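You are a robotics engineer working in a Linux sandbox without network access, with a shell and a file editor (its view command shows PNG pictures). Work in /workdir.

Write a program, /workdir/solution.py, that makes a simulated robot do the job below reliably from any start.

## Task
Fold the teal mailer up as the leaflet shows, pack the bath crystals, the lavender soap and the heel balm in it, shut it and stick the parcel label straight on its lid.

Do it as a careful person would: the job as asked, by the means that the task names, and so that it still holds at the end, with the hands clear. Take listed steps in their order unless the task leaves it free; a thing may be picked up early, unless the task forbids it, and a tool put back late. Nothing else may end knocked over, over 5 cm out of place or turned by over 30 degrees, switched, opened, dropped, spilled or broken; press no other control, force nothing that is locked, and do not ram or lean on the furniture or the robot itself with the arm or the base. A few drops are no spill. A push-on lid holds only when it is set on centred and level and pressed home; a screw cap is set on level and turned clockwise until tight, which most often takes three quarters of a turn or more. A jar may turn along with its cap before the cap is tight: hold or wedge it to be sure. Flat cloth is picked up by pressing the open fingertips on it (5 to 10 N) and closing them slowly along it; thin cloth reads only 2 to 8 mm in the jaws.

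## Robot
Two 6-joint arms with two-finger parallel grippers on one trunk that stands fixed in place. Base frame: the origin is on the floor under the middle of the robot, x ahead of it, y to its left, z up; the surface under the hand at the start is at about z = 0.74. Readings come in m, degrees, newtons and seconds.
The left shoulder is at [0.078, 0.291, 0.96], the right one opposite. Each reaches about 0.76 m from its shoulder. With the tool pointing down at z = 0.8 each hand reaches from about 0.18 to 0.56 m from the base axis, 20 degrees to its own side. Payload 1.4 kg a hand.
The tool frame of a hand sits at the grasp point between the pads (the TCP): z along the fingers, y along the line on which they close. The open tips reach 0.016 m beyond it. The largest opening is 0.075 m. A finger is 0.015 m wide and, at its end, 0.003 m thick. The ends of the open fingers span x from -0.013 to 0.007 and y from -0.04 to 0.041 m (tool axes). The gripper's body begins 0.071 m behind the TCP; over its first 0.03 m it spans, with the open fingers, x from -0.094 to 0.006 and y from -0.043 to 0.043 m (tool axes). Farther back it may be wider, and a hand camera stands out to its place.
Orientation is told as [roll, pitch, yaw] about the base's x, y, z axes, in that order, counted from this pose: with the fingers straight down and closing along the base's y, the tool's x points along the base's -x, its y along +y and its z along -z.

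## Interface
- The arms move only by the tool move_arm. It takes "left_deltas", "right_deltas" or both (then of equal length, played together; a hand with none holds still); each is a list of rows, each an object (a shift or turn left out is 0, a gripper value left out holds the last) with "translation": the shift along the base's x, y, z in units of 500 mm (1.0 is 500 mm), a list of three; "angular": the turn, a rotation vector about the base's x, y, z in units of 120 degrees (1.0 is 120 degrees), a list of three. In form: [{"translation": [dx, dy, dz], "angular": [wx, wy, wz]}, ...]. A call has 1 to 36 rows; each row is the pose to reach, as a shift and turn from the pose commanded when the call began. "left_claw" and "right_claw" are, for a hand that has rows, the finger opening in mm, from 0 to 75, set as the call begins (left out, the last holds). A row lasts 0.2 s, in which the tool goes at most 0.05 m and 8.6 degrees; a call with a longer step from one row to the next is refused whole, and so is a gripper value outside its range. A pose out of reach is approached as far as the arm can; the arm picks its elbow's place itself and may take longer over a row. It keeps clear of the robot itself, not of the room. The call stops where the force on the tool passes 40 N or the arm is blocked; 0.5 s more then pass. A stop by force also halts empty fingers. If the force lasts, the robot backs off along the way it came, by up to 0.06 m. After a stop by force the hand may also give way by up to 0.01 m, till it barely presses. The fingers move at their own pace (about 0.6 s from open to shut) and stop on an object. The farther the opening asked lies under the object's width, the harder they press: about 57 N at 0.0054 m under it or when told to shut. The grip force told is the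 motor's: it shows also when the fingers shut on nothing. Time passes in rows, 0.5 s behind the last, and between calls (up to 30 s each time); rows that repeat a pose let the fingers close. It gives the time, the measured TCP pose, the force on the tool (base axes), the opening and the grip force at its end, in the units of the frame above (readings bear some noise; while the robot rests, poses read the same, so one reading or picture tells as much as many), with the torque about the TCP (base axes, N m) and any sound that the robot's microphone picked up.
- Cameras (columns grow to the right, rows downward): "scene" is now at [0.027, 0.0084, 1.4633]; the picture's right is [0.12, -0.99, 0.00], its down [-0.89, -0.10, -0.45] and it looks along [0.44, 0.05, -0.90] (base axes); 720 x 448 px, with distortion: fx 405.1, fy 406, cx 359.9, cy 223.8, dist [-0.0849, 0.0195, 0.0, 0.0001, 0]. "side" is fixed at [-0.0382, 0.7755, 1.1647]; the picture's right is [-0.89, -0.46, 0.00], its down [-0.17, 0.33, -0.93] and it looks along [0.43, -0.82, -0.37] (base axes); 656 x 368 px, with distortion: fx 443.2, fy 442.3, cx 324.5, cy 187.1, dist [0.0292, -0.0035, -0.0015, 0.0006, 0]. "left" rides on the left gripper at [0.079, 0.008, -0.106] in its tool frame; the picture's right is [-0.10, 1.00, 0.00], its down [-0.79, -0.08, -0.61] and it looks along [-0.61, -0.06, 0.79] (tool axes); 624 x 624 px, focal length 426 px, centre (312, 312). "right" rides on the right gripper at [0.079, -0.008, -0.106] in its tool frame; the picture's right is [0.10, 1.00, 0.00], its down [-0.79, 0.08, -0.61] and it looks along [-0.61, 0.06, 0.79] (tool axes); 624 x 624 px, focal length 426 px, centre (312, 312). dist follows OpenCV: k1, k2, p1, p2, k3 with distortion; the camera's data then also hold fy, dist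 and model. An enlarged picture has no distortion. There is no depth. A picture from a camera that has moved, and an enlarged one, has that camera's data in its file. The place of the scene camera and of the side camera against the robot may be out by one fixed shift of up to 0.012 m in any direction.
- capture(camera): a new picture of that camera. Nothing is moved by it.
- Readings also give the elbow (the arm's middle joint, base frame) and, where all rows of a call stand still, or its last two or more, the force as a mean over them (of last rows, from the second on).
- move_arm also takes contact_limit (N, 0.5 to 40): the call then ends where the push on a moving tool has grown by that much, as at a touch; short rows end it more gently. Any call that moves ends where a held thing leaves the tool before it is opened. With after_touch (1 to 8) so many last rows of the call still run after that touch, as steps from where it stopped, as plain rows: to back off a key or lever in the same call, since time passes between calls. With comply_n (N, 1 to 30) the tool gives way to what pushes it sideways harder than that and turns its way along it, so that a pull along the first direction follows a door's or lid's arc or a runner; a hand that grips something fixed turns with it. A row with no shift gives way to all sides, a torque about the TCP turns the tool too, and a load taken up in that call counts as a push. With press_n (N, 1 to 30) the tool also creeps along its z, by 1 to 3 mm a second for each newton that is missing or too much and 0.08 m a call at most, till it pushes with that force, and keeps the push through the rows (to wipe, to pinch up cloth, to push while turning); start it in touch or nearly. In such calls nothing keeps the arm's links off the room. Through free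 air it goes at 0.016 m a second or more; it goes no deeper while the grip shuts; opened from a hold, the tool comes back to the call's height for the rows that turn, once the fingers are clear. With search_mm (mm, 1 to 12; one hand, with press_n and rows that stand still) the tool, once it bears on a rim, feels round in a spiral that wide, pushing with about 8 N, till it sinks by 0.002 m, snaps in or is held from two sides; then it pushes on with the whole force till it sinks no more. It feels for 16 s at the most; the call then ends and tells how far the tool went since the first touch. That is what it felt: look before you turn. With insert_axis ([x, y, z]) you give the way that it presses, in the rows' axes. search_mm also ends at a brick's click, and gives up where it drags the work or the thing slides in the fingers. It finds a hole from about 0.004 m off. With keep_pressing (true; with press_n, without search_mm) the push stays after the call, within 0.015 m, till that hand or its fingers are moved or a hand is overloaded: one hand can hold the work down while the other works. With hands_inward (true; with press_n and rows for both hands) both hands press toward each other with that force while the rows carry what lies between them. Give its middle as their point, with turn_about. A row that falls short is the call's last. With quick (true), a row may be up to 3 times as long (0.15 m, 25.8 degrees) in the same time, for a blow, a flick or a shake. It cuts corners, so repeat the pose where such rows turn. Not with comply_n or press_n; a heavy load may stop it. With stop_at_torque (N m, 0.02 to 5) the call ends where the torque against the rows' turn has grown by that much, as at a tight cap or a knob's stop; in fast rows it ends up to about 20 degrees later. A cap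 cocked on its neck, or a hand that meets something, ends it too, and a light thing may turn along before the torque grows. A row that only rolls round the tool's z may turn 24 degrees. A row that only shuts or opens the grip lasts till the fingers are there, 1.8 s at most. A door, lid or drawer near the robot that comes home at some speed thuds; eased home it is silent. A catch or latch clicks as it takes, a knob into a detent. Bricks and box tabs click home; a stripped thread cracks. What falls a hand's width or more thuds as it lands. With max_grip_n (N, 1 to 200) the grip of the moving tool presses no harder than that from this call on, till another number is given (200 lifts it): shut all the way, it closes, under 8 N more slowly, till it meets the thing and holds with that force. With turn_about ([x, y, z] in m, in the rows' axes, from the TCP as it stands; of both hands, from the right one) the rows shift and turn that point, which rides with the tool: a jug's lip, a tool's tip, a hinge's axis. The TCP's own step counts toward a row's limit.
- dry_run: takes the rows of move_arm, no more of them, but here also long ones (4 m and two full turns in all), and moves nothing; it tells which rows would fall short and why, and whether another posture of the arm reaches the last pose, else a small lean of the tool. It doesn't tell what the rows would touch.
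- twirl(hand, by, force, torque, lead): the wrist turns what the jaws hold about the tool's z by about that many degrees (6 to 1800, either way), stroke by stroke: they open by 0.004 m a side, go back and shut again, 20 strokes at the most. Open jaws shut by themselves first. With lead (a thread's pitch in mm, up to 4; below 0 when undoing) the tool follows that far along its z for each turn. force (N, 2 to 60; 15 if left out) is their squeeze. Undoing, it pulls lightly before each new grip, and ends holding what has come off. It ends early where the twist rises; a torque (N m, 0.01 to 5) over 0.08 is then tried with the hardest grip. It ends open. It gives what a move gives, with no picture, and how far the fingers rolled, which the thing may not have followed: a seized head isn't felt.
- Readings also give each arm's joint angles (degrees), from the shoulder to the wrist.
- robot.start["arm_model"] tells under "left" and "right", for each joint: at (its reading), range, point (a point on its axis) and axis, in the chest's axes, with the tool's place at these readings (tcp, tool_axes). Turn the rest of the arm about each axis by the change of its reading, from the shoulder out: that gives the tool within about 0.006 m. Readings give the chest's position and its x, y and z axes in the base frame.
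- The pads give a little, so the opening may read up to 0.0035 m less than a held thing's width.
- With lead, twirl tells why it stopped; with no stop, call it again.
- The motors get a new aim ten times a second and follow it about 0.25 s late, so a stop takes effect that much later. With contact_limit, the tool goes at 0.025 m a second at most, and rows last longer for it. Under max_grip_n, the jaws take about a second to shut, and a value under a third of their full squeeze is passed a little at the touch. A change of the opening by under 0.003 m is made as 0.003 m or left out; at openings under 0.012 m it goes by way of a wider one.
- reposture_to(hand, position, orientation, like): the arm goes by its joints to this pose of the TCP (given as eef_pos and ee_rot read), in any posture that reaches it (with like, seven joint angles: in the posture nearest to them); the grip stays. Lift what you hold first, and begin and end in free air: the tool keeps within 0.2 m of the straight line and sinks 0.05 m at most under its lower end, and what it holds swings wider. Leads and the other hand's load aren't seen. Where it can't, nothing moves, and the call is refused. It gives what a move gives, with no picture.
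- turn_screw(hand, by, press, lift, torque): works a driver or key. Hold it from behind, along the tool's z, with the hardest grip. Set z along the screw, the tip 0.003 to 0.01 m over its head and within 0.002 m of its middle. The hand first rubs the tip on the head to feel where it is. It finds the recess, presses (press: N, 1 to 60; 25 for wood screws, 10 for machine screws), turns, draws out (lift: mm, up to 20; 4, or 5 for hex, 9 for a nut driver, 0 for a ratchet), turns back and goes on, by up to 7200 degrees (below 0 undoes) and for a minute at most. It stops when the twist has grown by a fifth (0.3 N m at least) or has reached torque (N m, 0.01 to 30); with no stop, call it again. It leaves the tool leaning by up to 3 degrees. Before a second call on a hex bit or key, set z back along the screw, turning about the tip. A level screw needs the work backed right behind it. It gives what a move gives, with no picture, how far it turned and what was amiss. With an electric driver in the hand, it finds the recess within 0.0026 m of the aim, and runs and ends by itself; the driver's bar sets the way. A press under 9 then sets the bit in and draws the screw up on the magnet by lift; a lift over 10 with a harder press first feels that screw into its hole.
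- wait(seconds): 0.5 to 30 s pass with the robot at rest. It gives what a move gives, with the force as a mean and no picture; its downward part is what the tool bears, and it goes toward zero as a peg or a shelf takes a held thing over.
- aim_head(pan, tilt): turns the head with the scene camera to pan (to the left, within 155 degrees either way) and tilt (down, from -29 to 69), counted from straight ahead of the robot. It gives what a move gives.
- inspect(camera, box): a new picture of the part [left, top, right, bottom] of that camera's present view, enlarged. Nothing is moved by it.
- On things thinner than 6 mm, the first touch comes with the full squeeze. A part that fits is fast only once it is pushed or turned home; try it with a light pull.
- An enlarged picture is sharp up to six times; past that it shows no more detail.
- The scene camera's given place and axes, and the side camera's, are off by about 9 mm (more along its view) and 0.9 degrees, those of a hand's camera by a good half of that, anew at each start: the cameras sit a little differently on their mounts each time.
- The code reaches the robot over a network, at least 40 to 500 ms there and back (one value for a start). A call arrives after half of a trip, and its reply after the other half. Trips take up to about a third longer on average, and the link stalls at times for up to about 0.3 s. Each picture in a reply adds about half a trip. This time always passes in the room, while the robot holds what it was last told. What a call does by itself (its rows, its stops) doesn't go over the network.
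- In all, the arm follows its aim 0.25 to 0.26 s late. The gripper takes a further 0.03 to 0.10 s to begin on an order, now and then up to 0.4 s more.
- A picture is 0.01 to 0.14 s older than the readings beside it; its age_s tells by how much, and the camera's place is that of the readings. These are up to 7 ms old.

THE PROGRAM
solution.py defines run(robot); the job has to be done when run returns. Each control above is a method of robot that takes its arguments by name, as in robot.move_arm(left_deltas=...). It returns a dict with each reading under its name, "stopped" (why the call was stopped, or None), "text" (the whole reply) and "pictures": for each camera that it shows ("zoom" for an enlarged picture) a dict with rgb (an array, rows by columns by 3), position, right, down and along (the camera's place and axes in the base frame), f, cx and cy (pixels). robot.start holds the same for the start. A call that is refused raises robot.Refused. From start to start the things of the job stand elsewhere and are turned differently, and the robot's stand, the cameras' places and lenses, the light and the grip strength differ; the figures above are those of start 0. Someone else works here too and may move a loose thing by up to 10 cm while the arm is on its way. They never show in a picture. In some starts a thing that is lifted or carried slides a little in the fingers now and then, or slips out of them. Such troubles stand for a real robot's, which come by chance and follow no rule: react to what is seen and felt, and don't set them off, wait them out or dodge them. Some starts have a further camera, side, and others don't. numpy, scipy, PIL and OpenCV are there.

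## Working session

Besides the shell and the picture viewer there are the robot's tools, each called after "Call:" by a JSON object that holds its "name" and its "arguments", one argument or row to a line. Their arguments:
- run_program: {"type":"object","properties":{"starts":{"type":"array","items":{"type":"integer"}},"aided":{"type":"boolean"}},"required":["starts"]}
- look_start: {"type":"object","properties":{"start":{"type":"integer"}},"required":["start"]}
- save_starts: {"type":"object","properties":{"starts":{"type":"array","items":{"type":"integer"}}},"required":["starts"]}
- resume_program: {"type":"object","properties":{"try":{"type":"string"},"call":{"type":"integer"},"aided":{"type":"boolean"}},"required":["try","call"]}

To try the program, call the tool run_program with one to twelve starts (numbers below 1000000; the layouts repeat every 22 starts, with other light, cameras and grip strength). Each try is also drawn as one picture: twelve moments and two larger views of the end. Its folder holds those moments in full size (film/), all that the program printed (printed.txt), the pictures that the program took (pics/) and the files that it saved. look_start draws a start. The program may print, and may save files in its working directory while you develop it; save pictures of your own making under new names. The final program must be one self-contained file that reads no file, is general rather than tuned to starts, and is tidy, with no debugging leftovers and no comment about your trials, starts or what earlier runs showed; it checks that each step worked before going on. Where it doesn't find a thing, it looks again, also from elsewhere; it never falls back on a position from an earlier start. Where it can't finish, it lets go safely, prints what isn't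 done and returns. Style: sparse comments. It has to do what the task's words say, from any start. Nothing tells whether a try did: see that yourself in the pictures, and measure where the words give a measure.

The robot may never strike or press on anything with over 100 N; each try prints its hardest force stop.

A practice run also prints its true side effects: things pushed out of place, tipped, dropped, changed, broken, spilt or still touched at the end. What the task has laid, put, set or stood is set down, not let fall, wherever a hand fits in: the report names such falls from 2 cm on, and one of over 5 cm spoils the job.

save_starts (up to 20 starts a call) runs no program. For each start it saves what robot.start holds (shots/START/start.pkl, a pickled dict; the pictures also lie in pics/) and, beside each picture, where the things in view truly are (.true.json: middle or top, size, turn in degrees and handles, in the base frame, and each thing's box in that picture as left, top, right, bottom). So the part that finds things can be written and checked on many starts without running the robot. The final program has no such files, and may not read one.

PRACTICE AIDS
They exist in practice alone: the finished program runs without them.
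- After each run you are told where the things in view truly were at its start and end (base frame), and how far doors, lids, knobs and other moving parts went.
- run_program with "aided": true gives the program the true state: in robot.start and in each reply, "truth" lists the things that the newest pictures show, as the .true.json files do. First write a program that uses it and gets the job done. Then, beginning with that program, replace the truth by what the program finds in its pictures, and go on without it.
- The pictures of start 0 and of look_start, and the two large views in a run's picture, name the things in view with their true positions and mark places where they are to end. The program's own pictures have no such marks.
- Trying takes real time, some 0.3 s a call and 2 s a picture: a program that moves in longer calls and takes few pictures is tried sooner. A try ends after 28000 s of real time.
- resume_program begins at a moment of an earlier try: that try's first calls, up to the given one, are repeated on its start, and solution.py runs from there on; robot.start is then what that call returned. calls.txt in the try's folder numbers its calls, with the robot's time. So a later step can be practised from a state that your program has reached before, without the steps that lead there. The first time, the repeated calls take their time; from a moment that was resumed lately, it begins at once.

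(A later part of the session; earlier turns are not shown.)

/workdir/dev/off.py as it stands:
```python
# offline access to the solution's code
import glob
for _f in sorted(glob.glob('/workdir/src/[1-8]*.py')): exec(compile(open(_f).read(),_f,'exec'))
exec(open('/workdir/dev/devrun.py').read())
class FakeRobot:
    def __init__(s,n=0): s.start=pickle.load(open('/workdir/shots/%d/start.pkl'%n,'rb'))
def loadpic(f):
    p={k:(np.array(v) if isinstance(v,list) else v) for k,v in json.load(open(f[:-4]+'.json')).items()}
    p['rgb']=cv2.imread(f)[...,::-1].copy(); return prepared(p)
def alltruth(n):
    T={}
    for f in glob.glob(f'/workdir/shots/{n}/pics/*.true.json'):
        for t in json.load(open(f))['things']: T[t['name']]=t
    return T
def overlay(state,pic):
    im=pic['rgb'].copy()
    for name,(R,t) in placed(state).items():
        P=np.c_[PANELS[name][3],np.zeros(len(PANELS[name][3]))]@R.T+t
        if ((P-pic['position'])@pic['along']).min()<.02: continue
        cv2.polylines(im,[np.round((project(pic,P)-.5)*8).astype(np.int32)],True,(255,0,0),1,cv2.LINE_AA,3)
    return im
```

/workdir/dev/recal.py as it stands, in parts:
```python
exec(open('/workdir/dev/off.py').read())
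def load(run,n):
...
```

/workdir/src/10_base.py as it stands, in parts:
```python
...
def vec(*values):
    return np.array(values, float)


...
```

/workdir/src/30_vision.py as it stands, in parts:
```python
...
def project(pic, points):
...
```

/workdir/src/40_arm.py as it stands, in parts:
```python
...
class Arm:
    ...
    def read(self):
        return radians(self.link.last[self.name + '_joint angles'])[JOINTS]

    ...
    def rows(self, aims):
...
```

View /workdir/runs/098_start39/film.png

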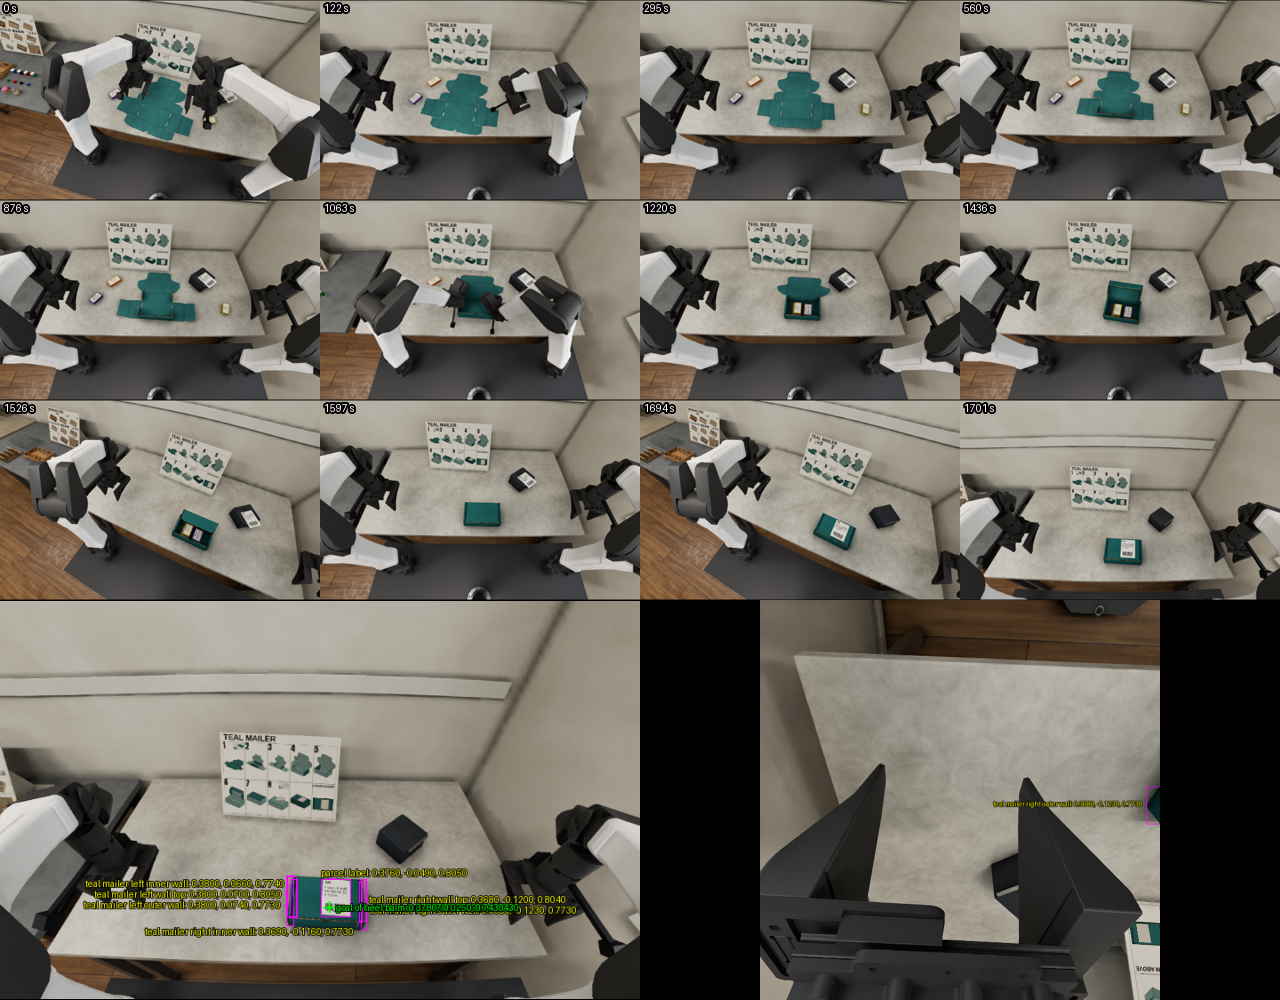

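```bash
cd /workdir; cat src/30_vision.py; ls runs/098_start39/pics | tail -12
```

```text
CELL = .004
GRID = np.mgrid[10:230, -165:166].transpose(1, 2, 0) * CELL
def project(pic, points):
    d = np.asarray(points, float) - pic['position']
    depth = np.maximum(d @ pic['along'], 1e-3)
    x, y = d @ pic['right'] / depth, d @ pic['down'] / depth
    if 'dist' in pic:
        k1, k2, p1, p2, k3 = pic['dist']
        r = x * x + y * y
        gain = 1 + k1 * r + k2 * r ** 2 + k3 * r ** 3
        x, y = x * gain + 2 * p1 * x * y + p2 * (r + 2 * x * x), y * gain + p1 * (r + 2 * y * y) + 2 * p2 * x * y
    return np.stack([pic['f'] * x + pic['cx'], pic.get('fy', pic['f']) * y + pic['cy']], -1)


def camera_pose(pic):
    return np.array(pic['position']), np.c_[pic['right'], pic['down'], pic['along']]


def with_pose(pic, p, R):
    return dict(pic, position=p, right=R[:, 0], down=R[:, 1], along=R[:, 2])


def moved_camera(pic, change):
    p, R = camera_pose(pic)
    return with_pose(pic, p + change[:3], turn(change[3:]) @ R)


def prepared(pic):
    """The picture with its teal strength and teal mask."""
    rgb = cv2.GaussianBlur(pic['rgb'].astype(np.float32), (0, 0), .7)
    r, g, b = rgb[..., 0], rgb[..., 1], rgb[..., 2]
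    mask = (g > 1.45 * r + 6) & (b > 1.25 * r + 4) & (g > .75 * b) & (b > .65 * g)
    return dict(pic, teal=np.minimum(g, 1.15 * b) - r, mask=mask.astype(np.float32))


def sample(image, uv):
    return ndimage.map_coordinates(image, [uv[..., 1] - .5, uv[..., 0] - .5], order=1, mode='nearest')


def plan_view(pic, image, height=TABLE):
    """A map of a level plane, on the cells of GRID."""
    uv = project(pic, np.dstack([GRID, np.full(GRID.shape[:2], height)])).astype(np.float32) - .5
    return cv2.remap(image, uv[..., 0], uv[..., 1], cv2.INTER_LINEAR)


def match_mailer(pic, state, yaws):
    """Rough place of the mailer in a picture, and the share of its outline's area that speaks for it."""
    votes, eye, half, best = plan_view(pic, 2 * pic['mask'] - 1), pic['position'], 90, (0, state)
    for yaw in yaws:
        stencil = np.zeros((2 * half + 1, 2 * half + 1), np.uint8)
        for name, (R, t) in placed({**state, 'yaw': yaw}).items():
            rays = PANELS[name][3] @ R[:, :2].T + t - eye
            corners = ((eye + rays * (TABLE - eye[2]) / rays[:, 2:])[:, :2] - (state['x'], state['y'])) / CELL + half
            cv2.fillPoly(stencil, [np.round(corners[:, ::-1] * 8).astype(np.int32)], 1, shift=3)
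        weights = 2.0 * stencil - cv2.dilate(stencil, np.ones((13, 13), np.uint8))
        score = cv2.filter2D(votes, -1, weights.astype(np.float32), borderType=cv2.BORDER_CONSTANT) / abs(weights).sum()
        if score.max() > best[0]:
            x, y = GRID.reshape(-1, 2)[score.argmax()]
            best = (score.max(), {**state, 'x': x, 'y': y, 'yaw': yaw})
    return best


def overlap(pic, state):
    """How well the mailer's silhouette and the teal patch that it lies on cover each other."""
    model = np.zeros(pic['mask'].shape, np.uint8)
    for name, (R, t) in placed(state).items():
        cv2.fillPoly(model, [np.round((project(pic, PANELS[name][3] @ R[:, :2].T + t) - .5) * 8).astype(np.int32)], 1, shift=3)
    teal = cv2.morphologyEx((pic['mask'] > .5).astype(np.uint8), cv2.MORPH_CLOSE, np.ones((5, 5), np.uint8))
    patches = ndimage.label(ndimage.binary_fill_holes(teal))[0]
    patch = patches == np.bincount(patches[model > 0], minlength=2)[1:].argmax() + 1
    return (patch & (model > 0)).sum() / max((patch | (model > 0)).sum(), 1)


def gauge(pic, state, name, angles):
    """For each crease angle, how well the panel's cut edges lie on brown lines in the teal."""
    scores, eye = [], pic['position']
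    for angle in angles:
        frames = placed({**state, name: angle})
        R, t = frames[name]
        points, normals = CUTS[name][0] @ R.T + t, CUTS[name][1] @ R.T
        sight = (eye - points) / norm(eye - points, axis=1)[:, None]
        across = np.cross(np.cross(R[:, 2], normals), sight)
        across *= CARD * 1.3 / norm(across, axis=1)[:, None]
        mid, *beside = (sample(pic['teal'], project(pic, points + across * k)) for k in (0, -1, 1))
        ridge = np.clip((np.mean(beside, 0) - mid) / (np.max(beside, 0).clip(0) + 15), 0, 1) * (np.max(beside, 0) > 12)
        seen = ((normals * sight).sum(1) > .3) & (ray_hits(frames, eye, points, name) > .995)
        scores.append(ridge[seen].sum() / (seen.sum() + 5))
    return ndimage.gaussian_filter1d(scores, 1)


def outline(state, pic):
    """The mailer's outline in a picture: panel, points on it, pixels and outward normals."""
    frames, eye = placed(state), pic['position']
    corner = np.array(pic['rgb'].shape[1::-1]) - 4
    for name, (R, t) in frames.items():
        local, normals = RIMS[name]
        local = local + UP * np.sign((eye - t) @ R[:, 2]) * CARD / 2
        points, normals = local @ R.T + t, normals @ R.T
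        tangents = np.cross(R[:, 2], normals)
        outward = np.cross(tangents, points - eye)
        outward /= norm(outward, axis=1)[:, None]
        facing = (outward * normals).sum(1)
        outward *= np.sign(facing)[:, None]
        uv = project(pic, points)
        ok = ((points - eye) @ pic['along'] > .03) & (uv > 4).all(1) & (uv < corner).all(1) & (abs(facing) > .12)
        ok &= ray_hits(frames, eye, points, name) > .995
        for gap in (.0015, .005):
            ok &= np.isinf(ray_hits(frames, eye, points + outward * gap))
        if ok.any():
            n = (project(pic, points + tangents * .001) - uv)[:, ::-1] * (1, -1)
            sign = np.sign(((project(pic, points + outward * .001) - uv) * n).sum(1))
            yield name, local[ok], uv[ok], (n * (sign / (norm(n, axis=1) + 1e-9))[:, None])[ok]


def find_edges(pic, uv, normals, reach):
    """The nearest fall from teal to something else along each normal."""
    steps = np.arange(-reach - 4, reach + 4.01, .5)
    line = uv[:, None] + steps[:, None] * normals[:, None]
    teal, mask = sample(pic['teal'], line), sample(pic['mask'], line)
    fall = teal[:, 6:-10] - teal[:, 10:-6]
    good = (mask[:, 2:-14] > .5) & (mask[:, 16:] < .5) & (fall > 6) & (fall > .25 * teal[:, 2:-14])
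    good[:, 1:-1] &= (fall[:, 1:-1] >= fall[:, :-2]) & (fall[:, 1:-1] > fall[:, 2:])
    good[:, [0, -1]] = False
    at, row = steps[8:-8], np.arange(len(uv))
    k = np.where(good, abs(at), 1e9).argmin(1).clip(1, len(at) - 2)
    a, b, c = fall[row, k - 1], fall[row, k], fall[row, k + 1]
    offset = at[k] + .25 * (a - c) / np.minimum(a - 2 * b + c, -1e-6)
    return uv + offset[:, None] * normals, good.any(1)


def fit_outline(views, start, sigma, reaches=(24, 16, 10, 6, 4, 3)):
    """Lay the outlines of views(x) = [(state, pic), ...] on teal edges: x, covariance, share that fits."""
    start, sigma = np.array(start, float), np.array(sigma, float)
    x = start.copy()
    for reach in reaches:
        seen, total = [], 0
        for state, pic in views(x):
            seen.append([])
            for name, local, uv, normals in outline(state, pic):
                found, ok = find_edges(pic, uv, normals, reach)
                seen[-1].append((name, local[ok], found[ok], normals[ok]))
                total += len(uv)

        def misses(x):
            parts = [np.zeros(0)]
            for (state, pic), edges in zip(views(x), seen):
                frames = placed(state)
                for name, local, found, normals in edges:
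                    R, t = frames[name]
                    parts.append(((project(pic, local @ R.T + t) - found) * normals).sum(1))
            return np.concatenate(parts)

        miss = misses(x)
        J = np.array([(misses(x + d * sigma * 1e-3) - miss) * 1e3 for d in np.eye(len(x))]).T
        step = np.zeros(len(x))
        for _ in range(6):
            weight = .25 / (1 + ((miss + J @ step) / max(.7, reach / 4)) ** 2) ** 2
            H = (J.T * weight) @ J + np.eye(len(x))
            step = -np.linalg.solve(H, (J.T * weight) @ miss + (x - start) / sigma)
        x = x + step * sigma
    return x, np.linalg.inv(H) * np.outer(sigma, sigma), (abs(miss + J @ step) < 1.5).sum() / max(total, 60)


def eye_over_blank(pic, state, reaches):
    """The camera's pose in the flat blank's frame, the weights of its errors, and the share that fits."""
    change, cov, share = fit_outline(lambda x: [(state, moved_camera(pic, x))], np.zeros(6), [.03] * 3 + [.08] * 3, reaches)
    p, R = camera_pose(moved_camera(pic, change))
    frame = yawed(state['yaw'])
    both = np.kron(np.eye(2), frame)
    cov = both.T @ cov @ both + np.diag([.0012 ** 2] * 3 + [.003 ** 2] * 3)
    return frame.T @ (p - vec(state['x'], state['y'], TABLE)), frame.T @ R, np.linalg.cholesky(np.linalg.inv(cov)).T, share


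895_scene.json
895_scene.png
896_zoom.json
896_zoom.png
926_scene.json
926_scene.png
929_scene.json
929_scene.png
932_scene.json
932_scene.png
935_scene.json
935_scene.png
```

```bash
cd /workdir; ls runs/098_start39/pics | grep scene.png | tail -16 | tr '\n' ' '; cat > dev/t.py <<'E'
exec(open('/workdir/dev/off.py').read())
fs=sorted(glob.glob('/workdir/runs/098_start39/pics/*_scene.png')); rows=[]
for f in (fs[-4],fs[-12]):
    p=loadpic(f); u=project(p,vec(.385,-.02,.8)).astype(int); sl=np.s_[max(u[1]-75,0):u[1]+65,u[0]-90:u[0]+90]
    a=p['rgb'][sl]; m=np.repeat((p['mask'][sl]*255).astype(np.uint8)[...,None],3,2); b=np.clip(a*2.5,0,255).astype(np.uint8)
    rows.append(cv2.resize(np.hstack([a,b,m]),None,fx=2.2,fy=2.2,interpolation=cv2.INTER_NEAREST)); print(f,a[95:125:5,90])
lf=cv2.imread('/workdir/shots/18/pics/000_scene.png')[40:140,350:570,::-1]; lf=cv2.resize(lf,(rows[0].shape[1],500),interpolation=cv2.INTER_CUBIC)
cv2.imwrite('/tmp/a.png',np.vstack(rows+[lf])[...,::-1])
E
python dev/t.py
```

```text
724_scene.png 757_scene.png 791_scene.png 809_scene.png 825_scene.png 828_scene.png 831_scene.png 834_scene.png 837_scene.png 873_scene.png 881_scene.png 895_scene.png 926_scene.png 929_scene.png 932_scene.png 935_scene.png /workdir/runs/098_start39/pics/926_scene.png [[224 188 163]
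 [ 31  68  60]
 [ 22  42  33]
 [ 16  40  32]
 [120  95  77]
 [138 112  89]]
/workdir/runs/098_start39/pics/825_scene.png [[ 32  17  32]
 [ 40  23  40]
 [ 30  24  17]
 [ 16  51  42]
 [103  92  76]
 [128 104  84]]
```

View /tmp/a.png

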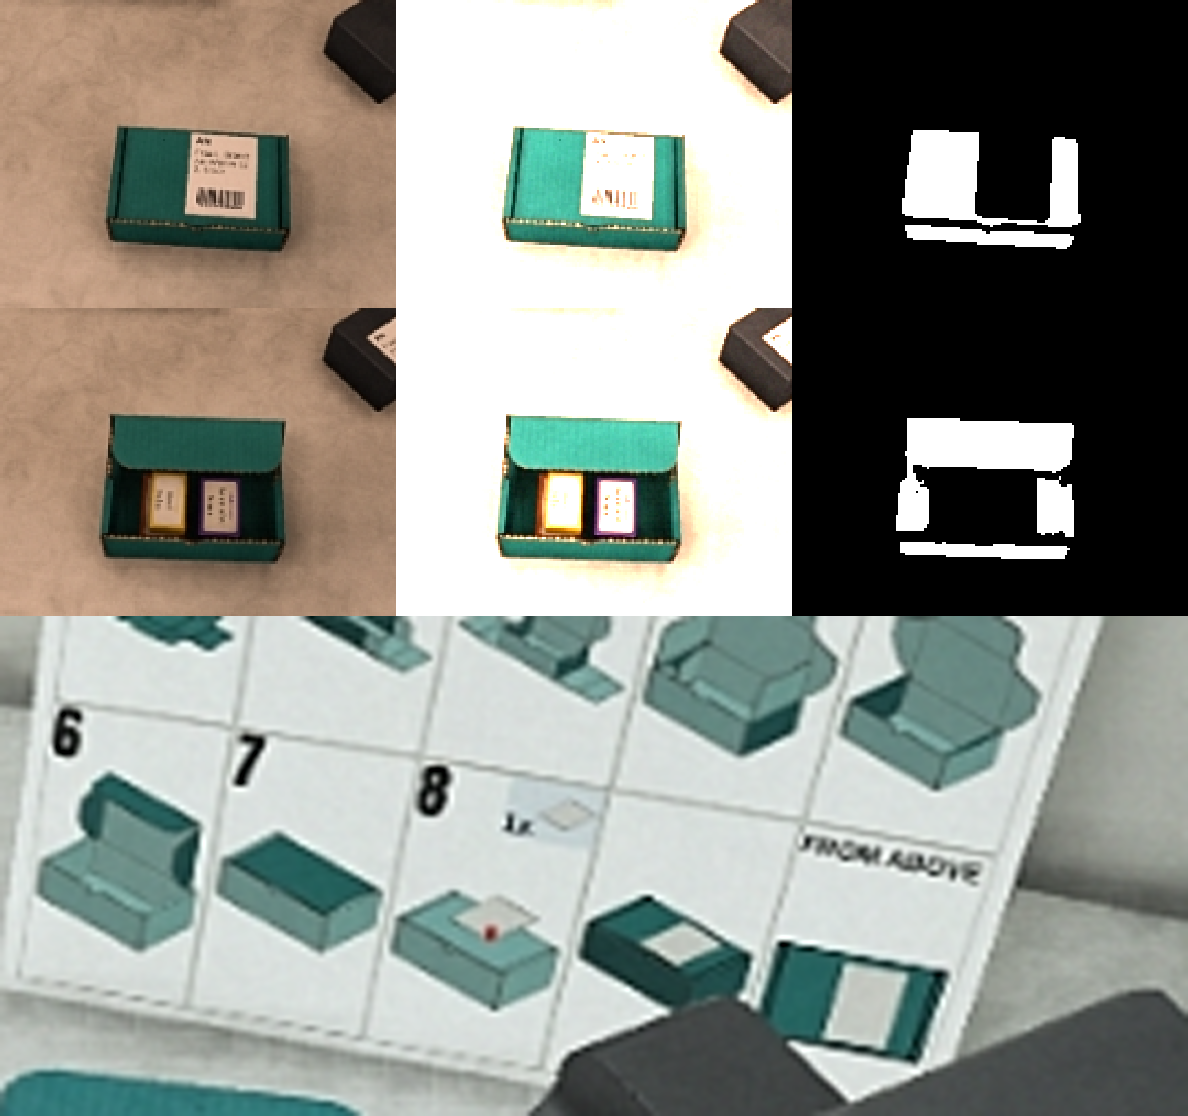

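Call:
{"name": "save_starts", "arguments": {
  "starts": [100,101,102,103,104,105,106,107,108,109,110,111,112,113,114,115,116,117,118,119]
}}

```text
shots/100: start.pkl, pics/000_scene.true.json, pics/000_right.true.json, pics/000_left.true.json, pics/000_side.true.json
shots/101: start.pkl, pics/000_scene.true.json, pics/000_right.true.json, pics/000_left.true.json, pics/000_side.true.json
shots/102: start.pkl, pics/000_scene.true.json, pics/000_right.true.json, pics/000_left.true.json, pics/000_side.true.json
shots/103: start.pkl, pics/000_scene.true.json, pics/000_right.true.json, pics/000_left.true.json, pics/000_side.true.json
shots/104: start.pkl, pics/000_scene.true.json, pics/000_right.true.json, pics/000_left.true.json, pics/000_side.true.json
shots/105: start.pkl, pics/000_scene.true.json, pics/000_right.true.json, pics/000_left.true.json, pics/000_side.true.json
shots/106: start.pkl, pics/000_scene.true.json, pics/000_right.true.json, pics/000_left.true.json, pics/000_side.true.json
shots/107: start.pkl, pics/000_scene.true.json, pics/000_right.true.json, pics/000_left.true.json, pics/000_side.true.json
shots/108: start.pkl, pics/000_scene.true.json, pics/000_right.true.json, pics/000_left.true.json, pics/000_side.true.json
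shots/109: start.pkl, pics/000_scene.true.json, pics/000_right.true.json, pics/000_left.true.json, pics/000_side.true.json
shots/110: start.pkl, pics/000_scene.true.json, pics/000_right.true.json, pics/000_left.true.json, pics/000_side.true.json
shots/111: start.pkl, pics/000_scene.true.json, pics/000_right.true.json, pics/000_left.true.json, pics/000_side.true.json
shots/112: start.pkl, pics/000_scene.true.json, pics/000_right.true.json, pics/000_left.true.json, pics/000_side.true.json
shots/113: start.pkl, pics/000_scene.true.json, pics/000_right.true.json, pics/000_left.true.json, pics/000_side.true.json
shots/114: start.pkl, pics/000_scene.true.json, pics/000_right.true.json, pics/000_left.true.json, pics/000_side.true.json
shots/115: start.pkl, pics/000_scene.true.json, pics/000_right.true.json, pics/000_left.true.json, pics/000_side.true.json
shots/116: start.pkl, pics/000_scene.true.json, pics/000_right.true.json, pics/000_left.true.json, pics/000_side.true.json
shots/117: start.pkl, pics/000_scene.true.json, pics/000_right.true.json, pics/000_left.true.json, pics/000_side.true.json
shots/118: start.pkl, pics/000_scene.true.json, pics/000_right.true.json, pics/000_left.true.json, pics/000_side.true.json
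shots/119: start.pkl, pics/000_scene.true.json, pics/000_right.true.json, pics/000_left.true.json, pics/000_side.true.json
```

Call:
{"name": "save_starts", "arguments": {
  "starts": [120,121,122,123,124,125,126,127,128,129,130,131,132,133,134,135,136,137,138,139]
}}

```text
shots/120: start.pkl, pics/000_scene.true.json, pics/000_right.true.json, pics/000_left.true.json, pics/000_side.true.json
shots/121: start.pkl, pics/000_scene.true.json, pics/000_right.true.json, pics/000_left.true.json, pics/000_side.true.json
shots/122: start.pkl, pics/000_scene.true.json, pics/000_right.true.json, pics/000_left.true.json, pics/000_side.true.json
shots/123: start.pkl, pics/000_scene.true.json, pics/000_right.true.json, pics/000_left.true.json, pics/000_side.true.json
shots/124: start.pkl, pics/000_scene.true.json, pics/000_right.true.json, pics/000_left.true.json, pics/000_side.true.json
shots/125: start.pkl, pics/000_scene.true.json, pics/000_right.true.json, pics/000_left.true.json, pics/000_side.true.json
shots/126: start.pkl, pics/000_scene.true.json, pics/000_right.true.json, pics/000_left.true.json, pics/000_side.true.json
shots/127: start.pkl, pics/000_scene.true.json, pics/000_right.true.json, pics/000_left.true.json, pics/000_side.true.json
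shots/128: start.pkl, pics/000_scene.true.json, pics/000_right.true.json, pics/000_left.true.json, pics/000_side.true.json
shots/129: start.pkl, pics/000_scene.true.json, pics/000_right.true.json, pics/000_left.true.json, pics/000_side.true.json
shots/130: start.pkl, pics/000_scene.true.json, pics/000_right.true.json, pics/000_left.true.json, pics/000_side.true.json
shots/131: start.pkl, pics/000_scene.true.json, pics/000_right.true.json, pics/000_left.true.json, pics/000_side.true.json
shots/132: start.pkl, pics/000_scene.true.json, pics/000_right.true.json, pics/000_left.true.json, pics/000_side.true.json
shots/133: start.pkl, pics/000_scene.true.json, pics/000_right.true.json, pics/000_left.true.json, pics/000_side.true.json
shots/134: start.pkl, pics/000_scene.true.json, pics/000_right.true.json, pics/000_left.true.json, pics/000_side.true.json
shots/135: start.pkl, pics/000_scene.true.json, pics/000_right.true.json, pics/000_left.true.json, pics/000_side.true.json
shots/136: start.pkl, pics/000_scene.true.json, pics/000_right.true.json, pics/000_left.true.json, pics/000_side.true.json
shots/137: start.pkl, pics/000_scene.true.json, pics/000_right.true.json, pics/000_left.true.json, pics/000_side.true.json
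shots/138: start.pkl, pics/000_scene.true.json, pics/000_right.true.json, pics/000_left.true.json, pics/000_side.true.json
shots/139: start.pkl, pics/000_scene.true.json, pics/000_right.true.json, pics/000_left.true.json, pics/000_side.true.json
```

```bash
cd /workdir; cat > dev/t.py <<'E'
exec(open('/workdir/dev/off.py').read())
def white(rgb):
    rgb=rgb[::4,::4].reshape(-1,3).astype(float)+1; w=np.ones(3)
    for s in (.45,.25):
        c=rgb/w; top=c.max(1); pale=(c.min(1)>(1-s)*top)&(top>.55*np.percentile(top,90))
        w=np.median(rgb[pale],0) if pale.any() else w
    return w,pale.mean()
R=[]
for d in sorted(glob.glob('/workdir/shots/*'))+sorted(glob.glob('/workdir/runs/098_*')):
    for cam in('scene','left','right'):
        fs=sorted(glob.glob(d+'/pics/*_%s.png'%cam))
        if not fs: continue
        w,k=white(cv2.imread(fs[0])[...,::-1]); R.append((d.split('/')[-1],cam,w[0]/w[1],w[2]/w[1],w[1],k))
for cam in('scene','left','right'):
    A=np.array([r[2:] for r in R if r[1]==cam]); print(cam,len(A),A.min(0),A.mean(0),A.max(0))
S=[r for r in R if r[1]=='scene']
for key in(lambda r:r[3]-r[2],lambda r:r[2]-r[3],lambda r:r[4],lambda r:-r[4]): print([(r[0],round(r[2],2),round(r[3],2),r[4]) for r in sorted(S,key=key)[:4]])
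E
python dev/t.py | sed 's/np.float64//g'
```

```text
scene 74 [  0.9623   0.8276 145.       0.4447] [  1.0231   0.9357 183.1757   0.5602] [  1.2414   1.0238 214.       0.7525]
left 74 [  0.8466   0.8625 125.       0.2359] [  1.0215   0.9381 186.2973   0.3678] [  1.1047   1.0227 231.       0.5274]
right 74 [  0.9533   0.8547 119.       0.2502] [  1.0188   0.9313 173.6081   0.3831] [  1.1163   0.9812 232.       0.66  ]
[('098_start39', (1.24), (0.83), (145.0)), ('107', (1.13), (0.89), (163.0)), ('134', (1.12), (0.88), (176.0)), ('098_start38', (1.12), (0.89), (176.0))]
[('18', (0.96), (0.99), (212.0)), ('3', (0.97), (0.99), (177.0)), ('8', (1.01), (1.02), (168.0)), ('10', (0.97), (0.98), (178.0))]
[('098_start39', (1.24), (0.83), (145.0)), ('132', (1.06), (0.86), (159.0)), ('116', (0.99), (0.93), (161.0)), ('098_start27', (1.01), (0.9), (162.0))]
[('104', (1.0), (0.97), (214.0)), ('18', (0.96), (0.99), (212.0)), ('0', (1.03), (0.94), (211.0)), ('115', (1.02), (0.97), (209.0))]
```

```bash
cd /workdir; f(){ awk -v a=$2 -v b=$3 '$1>=a && $1<=b' runs/098_start$1/log.txt | sed 's/stopped in row/S/; s/(right hand): the force on the tool passed its limit//; s/(the readings are.*th[e ]* (/(/; s/back=.*front=[0-9]*//; s/innerL=[0-9]* //; s/outerL=[0-9]* //;s/topL=[0-9]* //' | cut -c1-150; }; f 39 518 534; echo; f 22 536 546; echo; f 27 0 2000 | grep -B9 -A4 "seat.* [12] $" | tail -16
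```

```text
518 r 12,-95,19 at 15,-95,28 F-2,-1,6 w8.7  (387,16,-5.0)  feL=90 feR=90 innerR=109 outerR=90 topR=71
519 r 12,-95,14 at 18,-95,27 F-9,-2,18 w8.7  (389,16,-4.0)  feL=90 feR=90 innerR=108 outerR=90 topR=72
520 r 12,-95,14 at 19,-95,27 F-8,-2,19 w8.7  (389,16,-4.0)  feL=90 feR=90 innerR=107 outerR=90 topR=73
521 r 12,-95,14 at 20,-95,27 F-10,-3,22 w8.7  (390,16,-4.0)  feL=90 feR=90 innerR=107 outerR=90 topR=73
522 r 12,-95,14 at 20,-95,27 F-13,-2,26 w8.7  (390,16,-4.0)  feL=90 feR=90 innerR=107 outerR=90 topR=74
523 r 12,-95,14 at 21,-95,27 F-13,-5,27 w8.7  (390,16,-4.0)  feL=90 feR=90 innerR=106 outerR=90 topR=74
524 r 12,-95,14 at 21,-96,26 F-12,-4,28 w8.7  (390,16,-4.0)  feL=90 feR=90 innerR=106 outerR=90 topR=75
525 r 12,-95,14 at 20,-97,23 F-15,-4,28 w8.7  (390,16,-4.0)  feL=90 feR=90 innerR=105 outerR=90 topR=75
526 r 12,-95,14 at 20,-97,23 F-15,-5,31 w9.0  (390,16,-4.0)  feL=90 feR=90 innerR=104 outerR=90 topR=76
527 r 12,-95,14 at 23,-96,22 F-14,-4,31 w9.0  (392,17,-3.0)  feL=90 feR=90 innerR=101 outerR=90 topR=79
528 r 12,-95,14 at 24,-97,23 F-15,-4,32 w9.0  (392,17,-3.0)  feL=90 feR=90 innerR=100 outerR=90 topR=80
529 r 12,-95,14 at 23,-97,22 F-15,-4,32 w9.0  (392,17,-3.0)  feL=90 feR=90 innerR=100 outerR=90 topR=80 heard: click, click
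529 seat 0.009 32.500 2 
530 r 12,-95,14 at 24,-93,19 F-0,1,1 w14.2 S 1  at 69 N (394,16,-3.0)  feL=90 feR=90 innerR=86 outerR=90 topR=93
531 l 4,94,40 at 4,97,35 F2,-0,10 w9.0  (393,16,-4.0)  feL=90 feR=90 innerR=86 outerR=90 topR=93
532 r 12,-95,14 at 20,-93,15 F-1,-1,6 w14.2  (393,16,-4.0)  feL=90 feR=90 innerR=86 outerR=90 topR=93
533 r 12,-95,14 at 19,-94,14 F0,-1,8 w14.2  (393,16,-4.0)  feL=90 feR=90 innerR=86 outerR=90 topR=93
534 r 12,-95,14 at 19,-93,14 F-1,-1,9 w14.2  (393,16,-4.0)  feL=90 feR=90 innerR=86 outerR=90 topR=93

536 r 12,-94,14 at 15,-94,27 F-8,-3,19 w8.6  (400,29,-4.0)  feL=90 feR=90 innerR=107 outerR=90 topR=73
537 r 12,-94,14 at 16,-93,26 F-8,-2,20 w8.6  (400,29,-4.0)  feL=90 feR=90 innerR=107 outerR=90 topR=73
538 r 12,-94,14 at 17,-94,26 F-10,-3,24 w8.6  (401,29,-4.0)  feL=90 feR=90 innerR=107 outerR=90 topR=73
539 r 12,-94,14 at 17,-94,26 F-11,-3,25 w8.6  (401,29,-4.0)  feL=90 feR=90 innerR=107 outerR=90 topR=73
540 r 12,-94,14 at 17,-94,25 F-12,-4,26 w8.6  (401,29,-4.0)  feL=90 feR=90 innerR=107 outerR=90 topR=74
541 r 12,-94,14 at 17,-95,23 F-13,-5,28 w8.6  (401,29,-4.0)  feL=90 feR=90 innerR=106 outerR=90 topR=74
542 r 12,-94,14 at 16,-96,21 F-14,-3,29 w8.6  (401,29,-4.0)  feL=90 feR=90 innerR=106 outerR=90 topR=74
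543 r 12,-94,14 at 16,-96,21 F-14,-4,32 w8.6  (401,29,-4.0)  feL=90 feR=90 innerR=106 outerR=90 topR=74
544 r 12,-94,14 at 23,-94,18 F-1,1,0 w9.6 S 2  at 49 N (404,29,-4.0)  feL=90 feR=90 innerR=90 outerR=90 topR=90 heard: click, click
545 l 5,96,40 at 3,98,35 F2,0,10 w9.1  (404,29,-4.0)  feL=90 feR=90 innerR=90 outerR=90 topR=90
546 r 23,-92,19 at 23,-92,19 F-1,0,2 w9.6  (404,29,-4.0)  feL=90 feR=90 innerR=90 outerR=90 topR=90
546 seat 0.010 1.900 2 

449 l 12,95,14 at 17,95,9 F-8,0,33 w14.3  (406,47,0.0)  feL=90 feR=91 topL=90
--
495 r 12,-95,14 at 16,-92,17 F-5,-1,15 w9.2  (408,50,1.0)  feL=90 feR=90 innerR=100 outerR=90 topR=80
496 r 12,-95,14 at 16,-92,16 F-6,-2,19 w9.2  (408,50,1.0)  feL=90 feR=90 innerR=100 outerR=90 topR=80
497 r 12,-95,14 at 16,-92,15 F-7,-1,22 w9.2  (408,50,1.0)  feL=90 feR=90 innerR=98 outerR=90 topR=82
498 r 12,-95,14 at 16,-92,14 F-8,-1,24 w9.2  (408,50,1.0)  feL=90 feR=90 innerR=94 outerR=90 topR=86
499 r 12,-95,14 at 15,-93,13 F-9,-0,27 w9.2  (408,50,1.0)  feL=90 feR=90 innerR=90 outerR=90 topR=91
500 r 12,-95,14 at 14,-94,9 F-8,1,28 w9.2  (408,50,1.0)  feL=90 feR=90 innerR=90 outerR=90 topR=91
501 r 12,-95,14 at 13,-94,8 F-8,1,29 w9.2  (408,50,1.0)  feL=90 feR=90 innerR=90 outerR=90 topR=91
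502 r 12,-95,14 at 12,-95,7 F-10,-1,32 w9.2  (408,50,1.0)  feL=90 feR=90 innerR=90 outerR=90 topR=91
503 r 12,-95,14 at 12,-95,7 F-10,-0,33 w9.2  (408,50,1.0)  feL=90 feR=90 innerR=90 outerR=90 topR=91
503 seat 0.009 33.000 2 
504 r 12,-95,14 at 12,-93,7 F-10,0,32 w14.3  (408,50,1.0)  feL=90 feR=90 innerR=89 outerR=90 topR=91
505 r 12,-95,14 at 12,-93,7 F-9,0,33 w14.3  (408,50,1.0)  feL=90 feR=90 innerR=89 outerR=90 topR=91
506 r 12,-95,14 at 12,-94,7 F-10,-1,32 w14.3  (408,50,1.0)  feL=90 feR=90 innerR=89 outerR=90 topR=91
507 r 12,-95,14 at 19,-91,18 F0,1,2 w14.3  (409,50,1.0)  feL=90 feR=90 innerR=89 outerR=90 topR=91
```

```bash
cd /workdir; for s in runs/098_start*; do echo -n "${s#runs/098_} "; grep -E "angle wing[LR] [0-9]{2,3}\." $s/log.txt | awk '{printf "%s %d/%.0f ",$3,$4,$6}'; grep -E "^CK tilt" $s/log.txt | sed 's/.*true//' | cut -c1-70 | tr '\n' ' '; grep -c TROUBLE $s/log.txt; done; grep -h -E "TROUBLE|WATCH front [78][0-4]" runs/098_start*/log.txt | cut -c1-120; grep -h " seat " runs/098_start*/log.txt | awk '{printf "%s/%d/%s ",$3*1000,$4,$5}'; grep -h " label " runs/098_start*/log.txt | grep -v " T " | awk '{printf "%s,%s,%s ",$3*1000,$4*1000,$5}'
```

```text
start22 wingL 92/93 wingR 96/95  (379,-3,0.0) lid=19 wingL=92 wingR=95 0
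start25 wingL 96/96 wingR 94/94  (387,4,1.0) lid=19 wingL=91 wingR=93 4
start27 wingL 96/94 wingR 92/92  (382,5,3.0) lid=19 wingL=92 wingR=90 0
start31 wingL 90/90 wingR 100/98  (369,-11,0.0) lid=17 wingL=90 wingR=97 0
start32 wingL 92/92 wingR 98/96  (374,5,3.0) lid=18 wingL=88 wingR=88 0
start33 wingL 94/93 wingR 90/90  (382,3,1.0) lid=18 wingL=90 wingR=90 0
start36 wingL 92/91 wingR 96/94  (365,-17,-2.0) lid=17 wingL=91 wingR=94 0
start38 wingL 98/96 wingR 94/92  (380,7,2.0) lid=19 wingL=89 wingR=92 0
start39 wingL 90/90 wingR 96/95  (367,-19,-2.0) lid=17 wingL=89 wingR=95 1
start40 wingL 92/92 wingR 94/94  (373,4,1.0) lid=18 topL=86 wingL=91 wingR=94 2
start41 wingL 94/93 wingR 94/94  (384,8,2.0) lid=17 wingL=92 wingR=87 3
start42 wingL 96/96 wingR 94/92  (376,2,2.0) lid=18 wingL=89 wingR=92 0
67 TROUBLE the carton slipped out of the fingers (436,48,-30.0) lid=-90
511 TROUBLE the carton slipped out of the fingers (394,1,0.0) 
546 TROUBLE the lavender soap is not where it was (394,1,0.0) 
590 TROUBLE the carton slipped out of the fingers (394,1,0.0) 
213 WATCH front 84 until work pry hover swing free play play
79 TROUBLE the right hand has no proper hold (373,115,-10.0) lid=-90
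267 WATCH front 84 until work pry hover swing free play play
253 WATCH front 82 until work pry hover swing free play play
583 TROUBLE the carton slipped out of the fingers (389,3,0.0) topL=86
598 TROUBLE the carton slipped out of the fingers (389,3,0.0) topL=86
85 TROUBLE the carton slipped out of the fingers (397,82,7.0) 
552 TROUBLE the carton slipped out of the fingers (394,10,2.0) 
568 TROUBLE the carton slipped out of the fingers (394,10,2.0) 
18/8/0 17/8/0 9/32/0 9/28/2 19/6/0 17/6/0 10/1/2 9/31/2 9/30/2 9/31/2 19/7/0 9/33/2 19/6/0 9/34/2 18/7/0 17/8/0 15/8/0 10/28/2 19/7/0 9/32/2 18/6/0 9/35/2 19/7/0 15/7/0 9/35/2 18/7/0 9/32/2 9/30/2 18/7/0 17/7/0 9/36/2 9/29/2 19/6/0 17/6/0 9/34/2 9/29/2 18/6/0 16/7/0 9/32/2 9/29/2 17/5/0 9/31/2 9/30/2 9/31/2 19/4/0 9/29/0 9/32/0 9/27/2 18/6/0 17/4/0 9/37/2 2,-22,0.715 2,-22,0.684 -1,-18,0.456 -1,-18,0.521 2,-21,0.273 2,-21,0.361 0,-18,-0.642 0,-18,-0.526 -3,-23,0.000 -4,-23,-0.363 1,-18,-0.001 1,-18,0.124 4,-21,-0.172 4,-21,-0.273 -2,-19,0.523 -1,-18,0.414 0,0,on -2,-21,-0.248 -2,-21,-0.363 1,-21,1.445 1,-21,1.443 1,-20,0.908 1,-20,0.823 
```

```bash
cd /workdir; grep -h -E "angle (back ear.|front) [0-9]{2}\." runs/098_start*/log.txt | awk '{if($3=="front"){if($4>30)printf "F%d/%.0f ",$4,$6} else if($5>30) printf "%d/%.0f ",$5,$7}'; echo; grep -h -B1 -A2 "slipped" runs/098_start{25,40,41}/log.txt | grep -v "in box\|^--\|aside" | cut -c1-120; head -c 600 runs/098_start40/calls.txt; awk '$1>=577 && $1<=586' runs/098_start40/calls.txt | cut -c1-200
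```

```text
F86/87 94/94 96/0 F86/87 94/95 94/0 F86/86 98/98 96/0 F86/87 96/96 96/0 F86/87 96/97 96/0 F88/87 94/94 96/94 F84/84 96/96 96/0 F86/87 98/98 94/0 F84/85 94/94 96/0 F82/83 96/96 F86/85 94/94 F88/88 98/97 96/0 
57 pick heel balm [ 0.3716 -0.2807  0.74  ] 93.602 [-0.0026 -0.0008  0.    ] 93.951 
67 TROUBLE the carton slipped out of the fingers (436,48,-30.0) lid=-90
CK room 75 | est (431,47,-30.4)  | true (436,48,-30.0) 
108 angle front 1.009 true None @(418,21,-3)
501 pick bath crystals [0.6193 0.3482 0.74  ] 4.534 [0.002 0.    0.   ] 4.588 
511 TROUBLE the carton slipped out of the fingers (394,1,0.0) 
522 pick bath crystals [0.354  0.2409 0.74  ] 0.461 [-0.0016 -0.0001  0.    ] 0.559 
578 pick heel balm [ 0.3903 -0.3826  0.74  ] 163.765 [-0.0047  0.0002  0.    ] 163.518 
590 TROUBLE the carton slipped out of the fingers (394,1,0.0) 
601 pick heel balm [ 0.3653 -0.1573  0.74  ] 176.144 [-0.0022 -0.0006  0.    ] 175.569 
577 pick bath crystals [0.4038 0.3798 0.74  ] 12.335 [ 0.0007 -0.0002  0.    ] 12.682 
583 TROUBLE the carton slipped out of the fingers (389,3,0.0) topL=86
592 pick bath crystals [0.4017 0.3801 0.74  ] 9.465 [ 0.0007 -0.0004  0.    ] 9.796 
598 TROUBLE the carton slipped out of the fingers (389,3,0.0) topL=86
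607 pick bath crystals [0.4021 0.3801 0.74  ] 8.698 [ 0.0007 -0.0002  0.    ] 9.057 
79 pick bath crystals [0.6162 0.2788 0.74  ] 29.029 [ 0.0041 -0.0007  0.    ] 28.891 
85 TROUBLE the carton slipped out of the fingers (397,82,7.0) 
95 pick bath crystals [0.6064 0.2785 0.74  ] 29.914 [ 0.0041 -0.0005  0.    ] 29.723 
544 pick bath crystals [0.5167 0.3481 0.74  ] 5.944 [0.002  0.0015 0.    ] 6.200 
552 TROUBLE the carton slipped out of the fingers (394,10,2.0) 
561 pick bath crystals [0.5072 0.347  0.74  ] 4.258 [ 0.0029 -0.0006  0.    ] 4.185 
568 TROUBLE the carton slipped out of the fingers (394,10,2.0) 
577 pick bath crystals [0.4997 0.347  0.74  ] 2.265 [0.0023 0.     0.    ] 2.366 
1 1.9 s move_arm
2 5.8 s move_arm
3 7.3 s aim_head
4 8.6 s wait
5 8.9 s capture
6 13.0 s move_arm
7 14.3 s wait
8 14.7 s capture
9 18.9 s move_arm
10 20.2 s wait
11 20.6 s capture
12 26.1 s move_arm
13 27.5 s wait
14 27.8 s capture
15 31.6 s move_arm
16 33.0 s wait
17 33.3 s capture
18 36.7 s move_arm
19 38.0 s wait
20 38.4 s capture
21 41.7 s move_arm
22 43.0 s wait
23 43.3 s capture
24 49.0 s move_arm
25 50.4 s wait
26 50.7 s capture
27 54.9 s move_arm
28 56.2 s wait
29 56.6 s capture
30 61.6 s move_arm
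31 66.5 s move_arm
32 67.8 s wait
33 68.2 s capture
34 74.6 s move_arm
35 75.9 s wait
36 577 1295.5 s capture
578 1298.0 s move_arm
579 1299.5 s move_arm
580 1300.7 s move_arm
581 1301.9 s move_arm
582 1303.7 s move_arm
583 1305.1 s move_arm
584 1306.3 s move_arm
585 1308.1 s move_arm
586 1310.1 s move_arm
```

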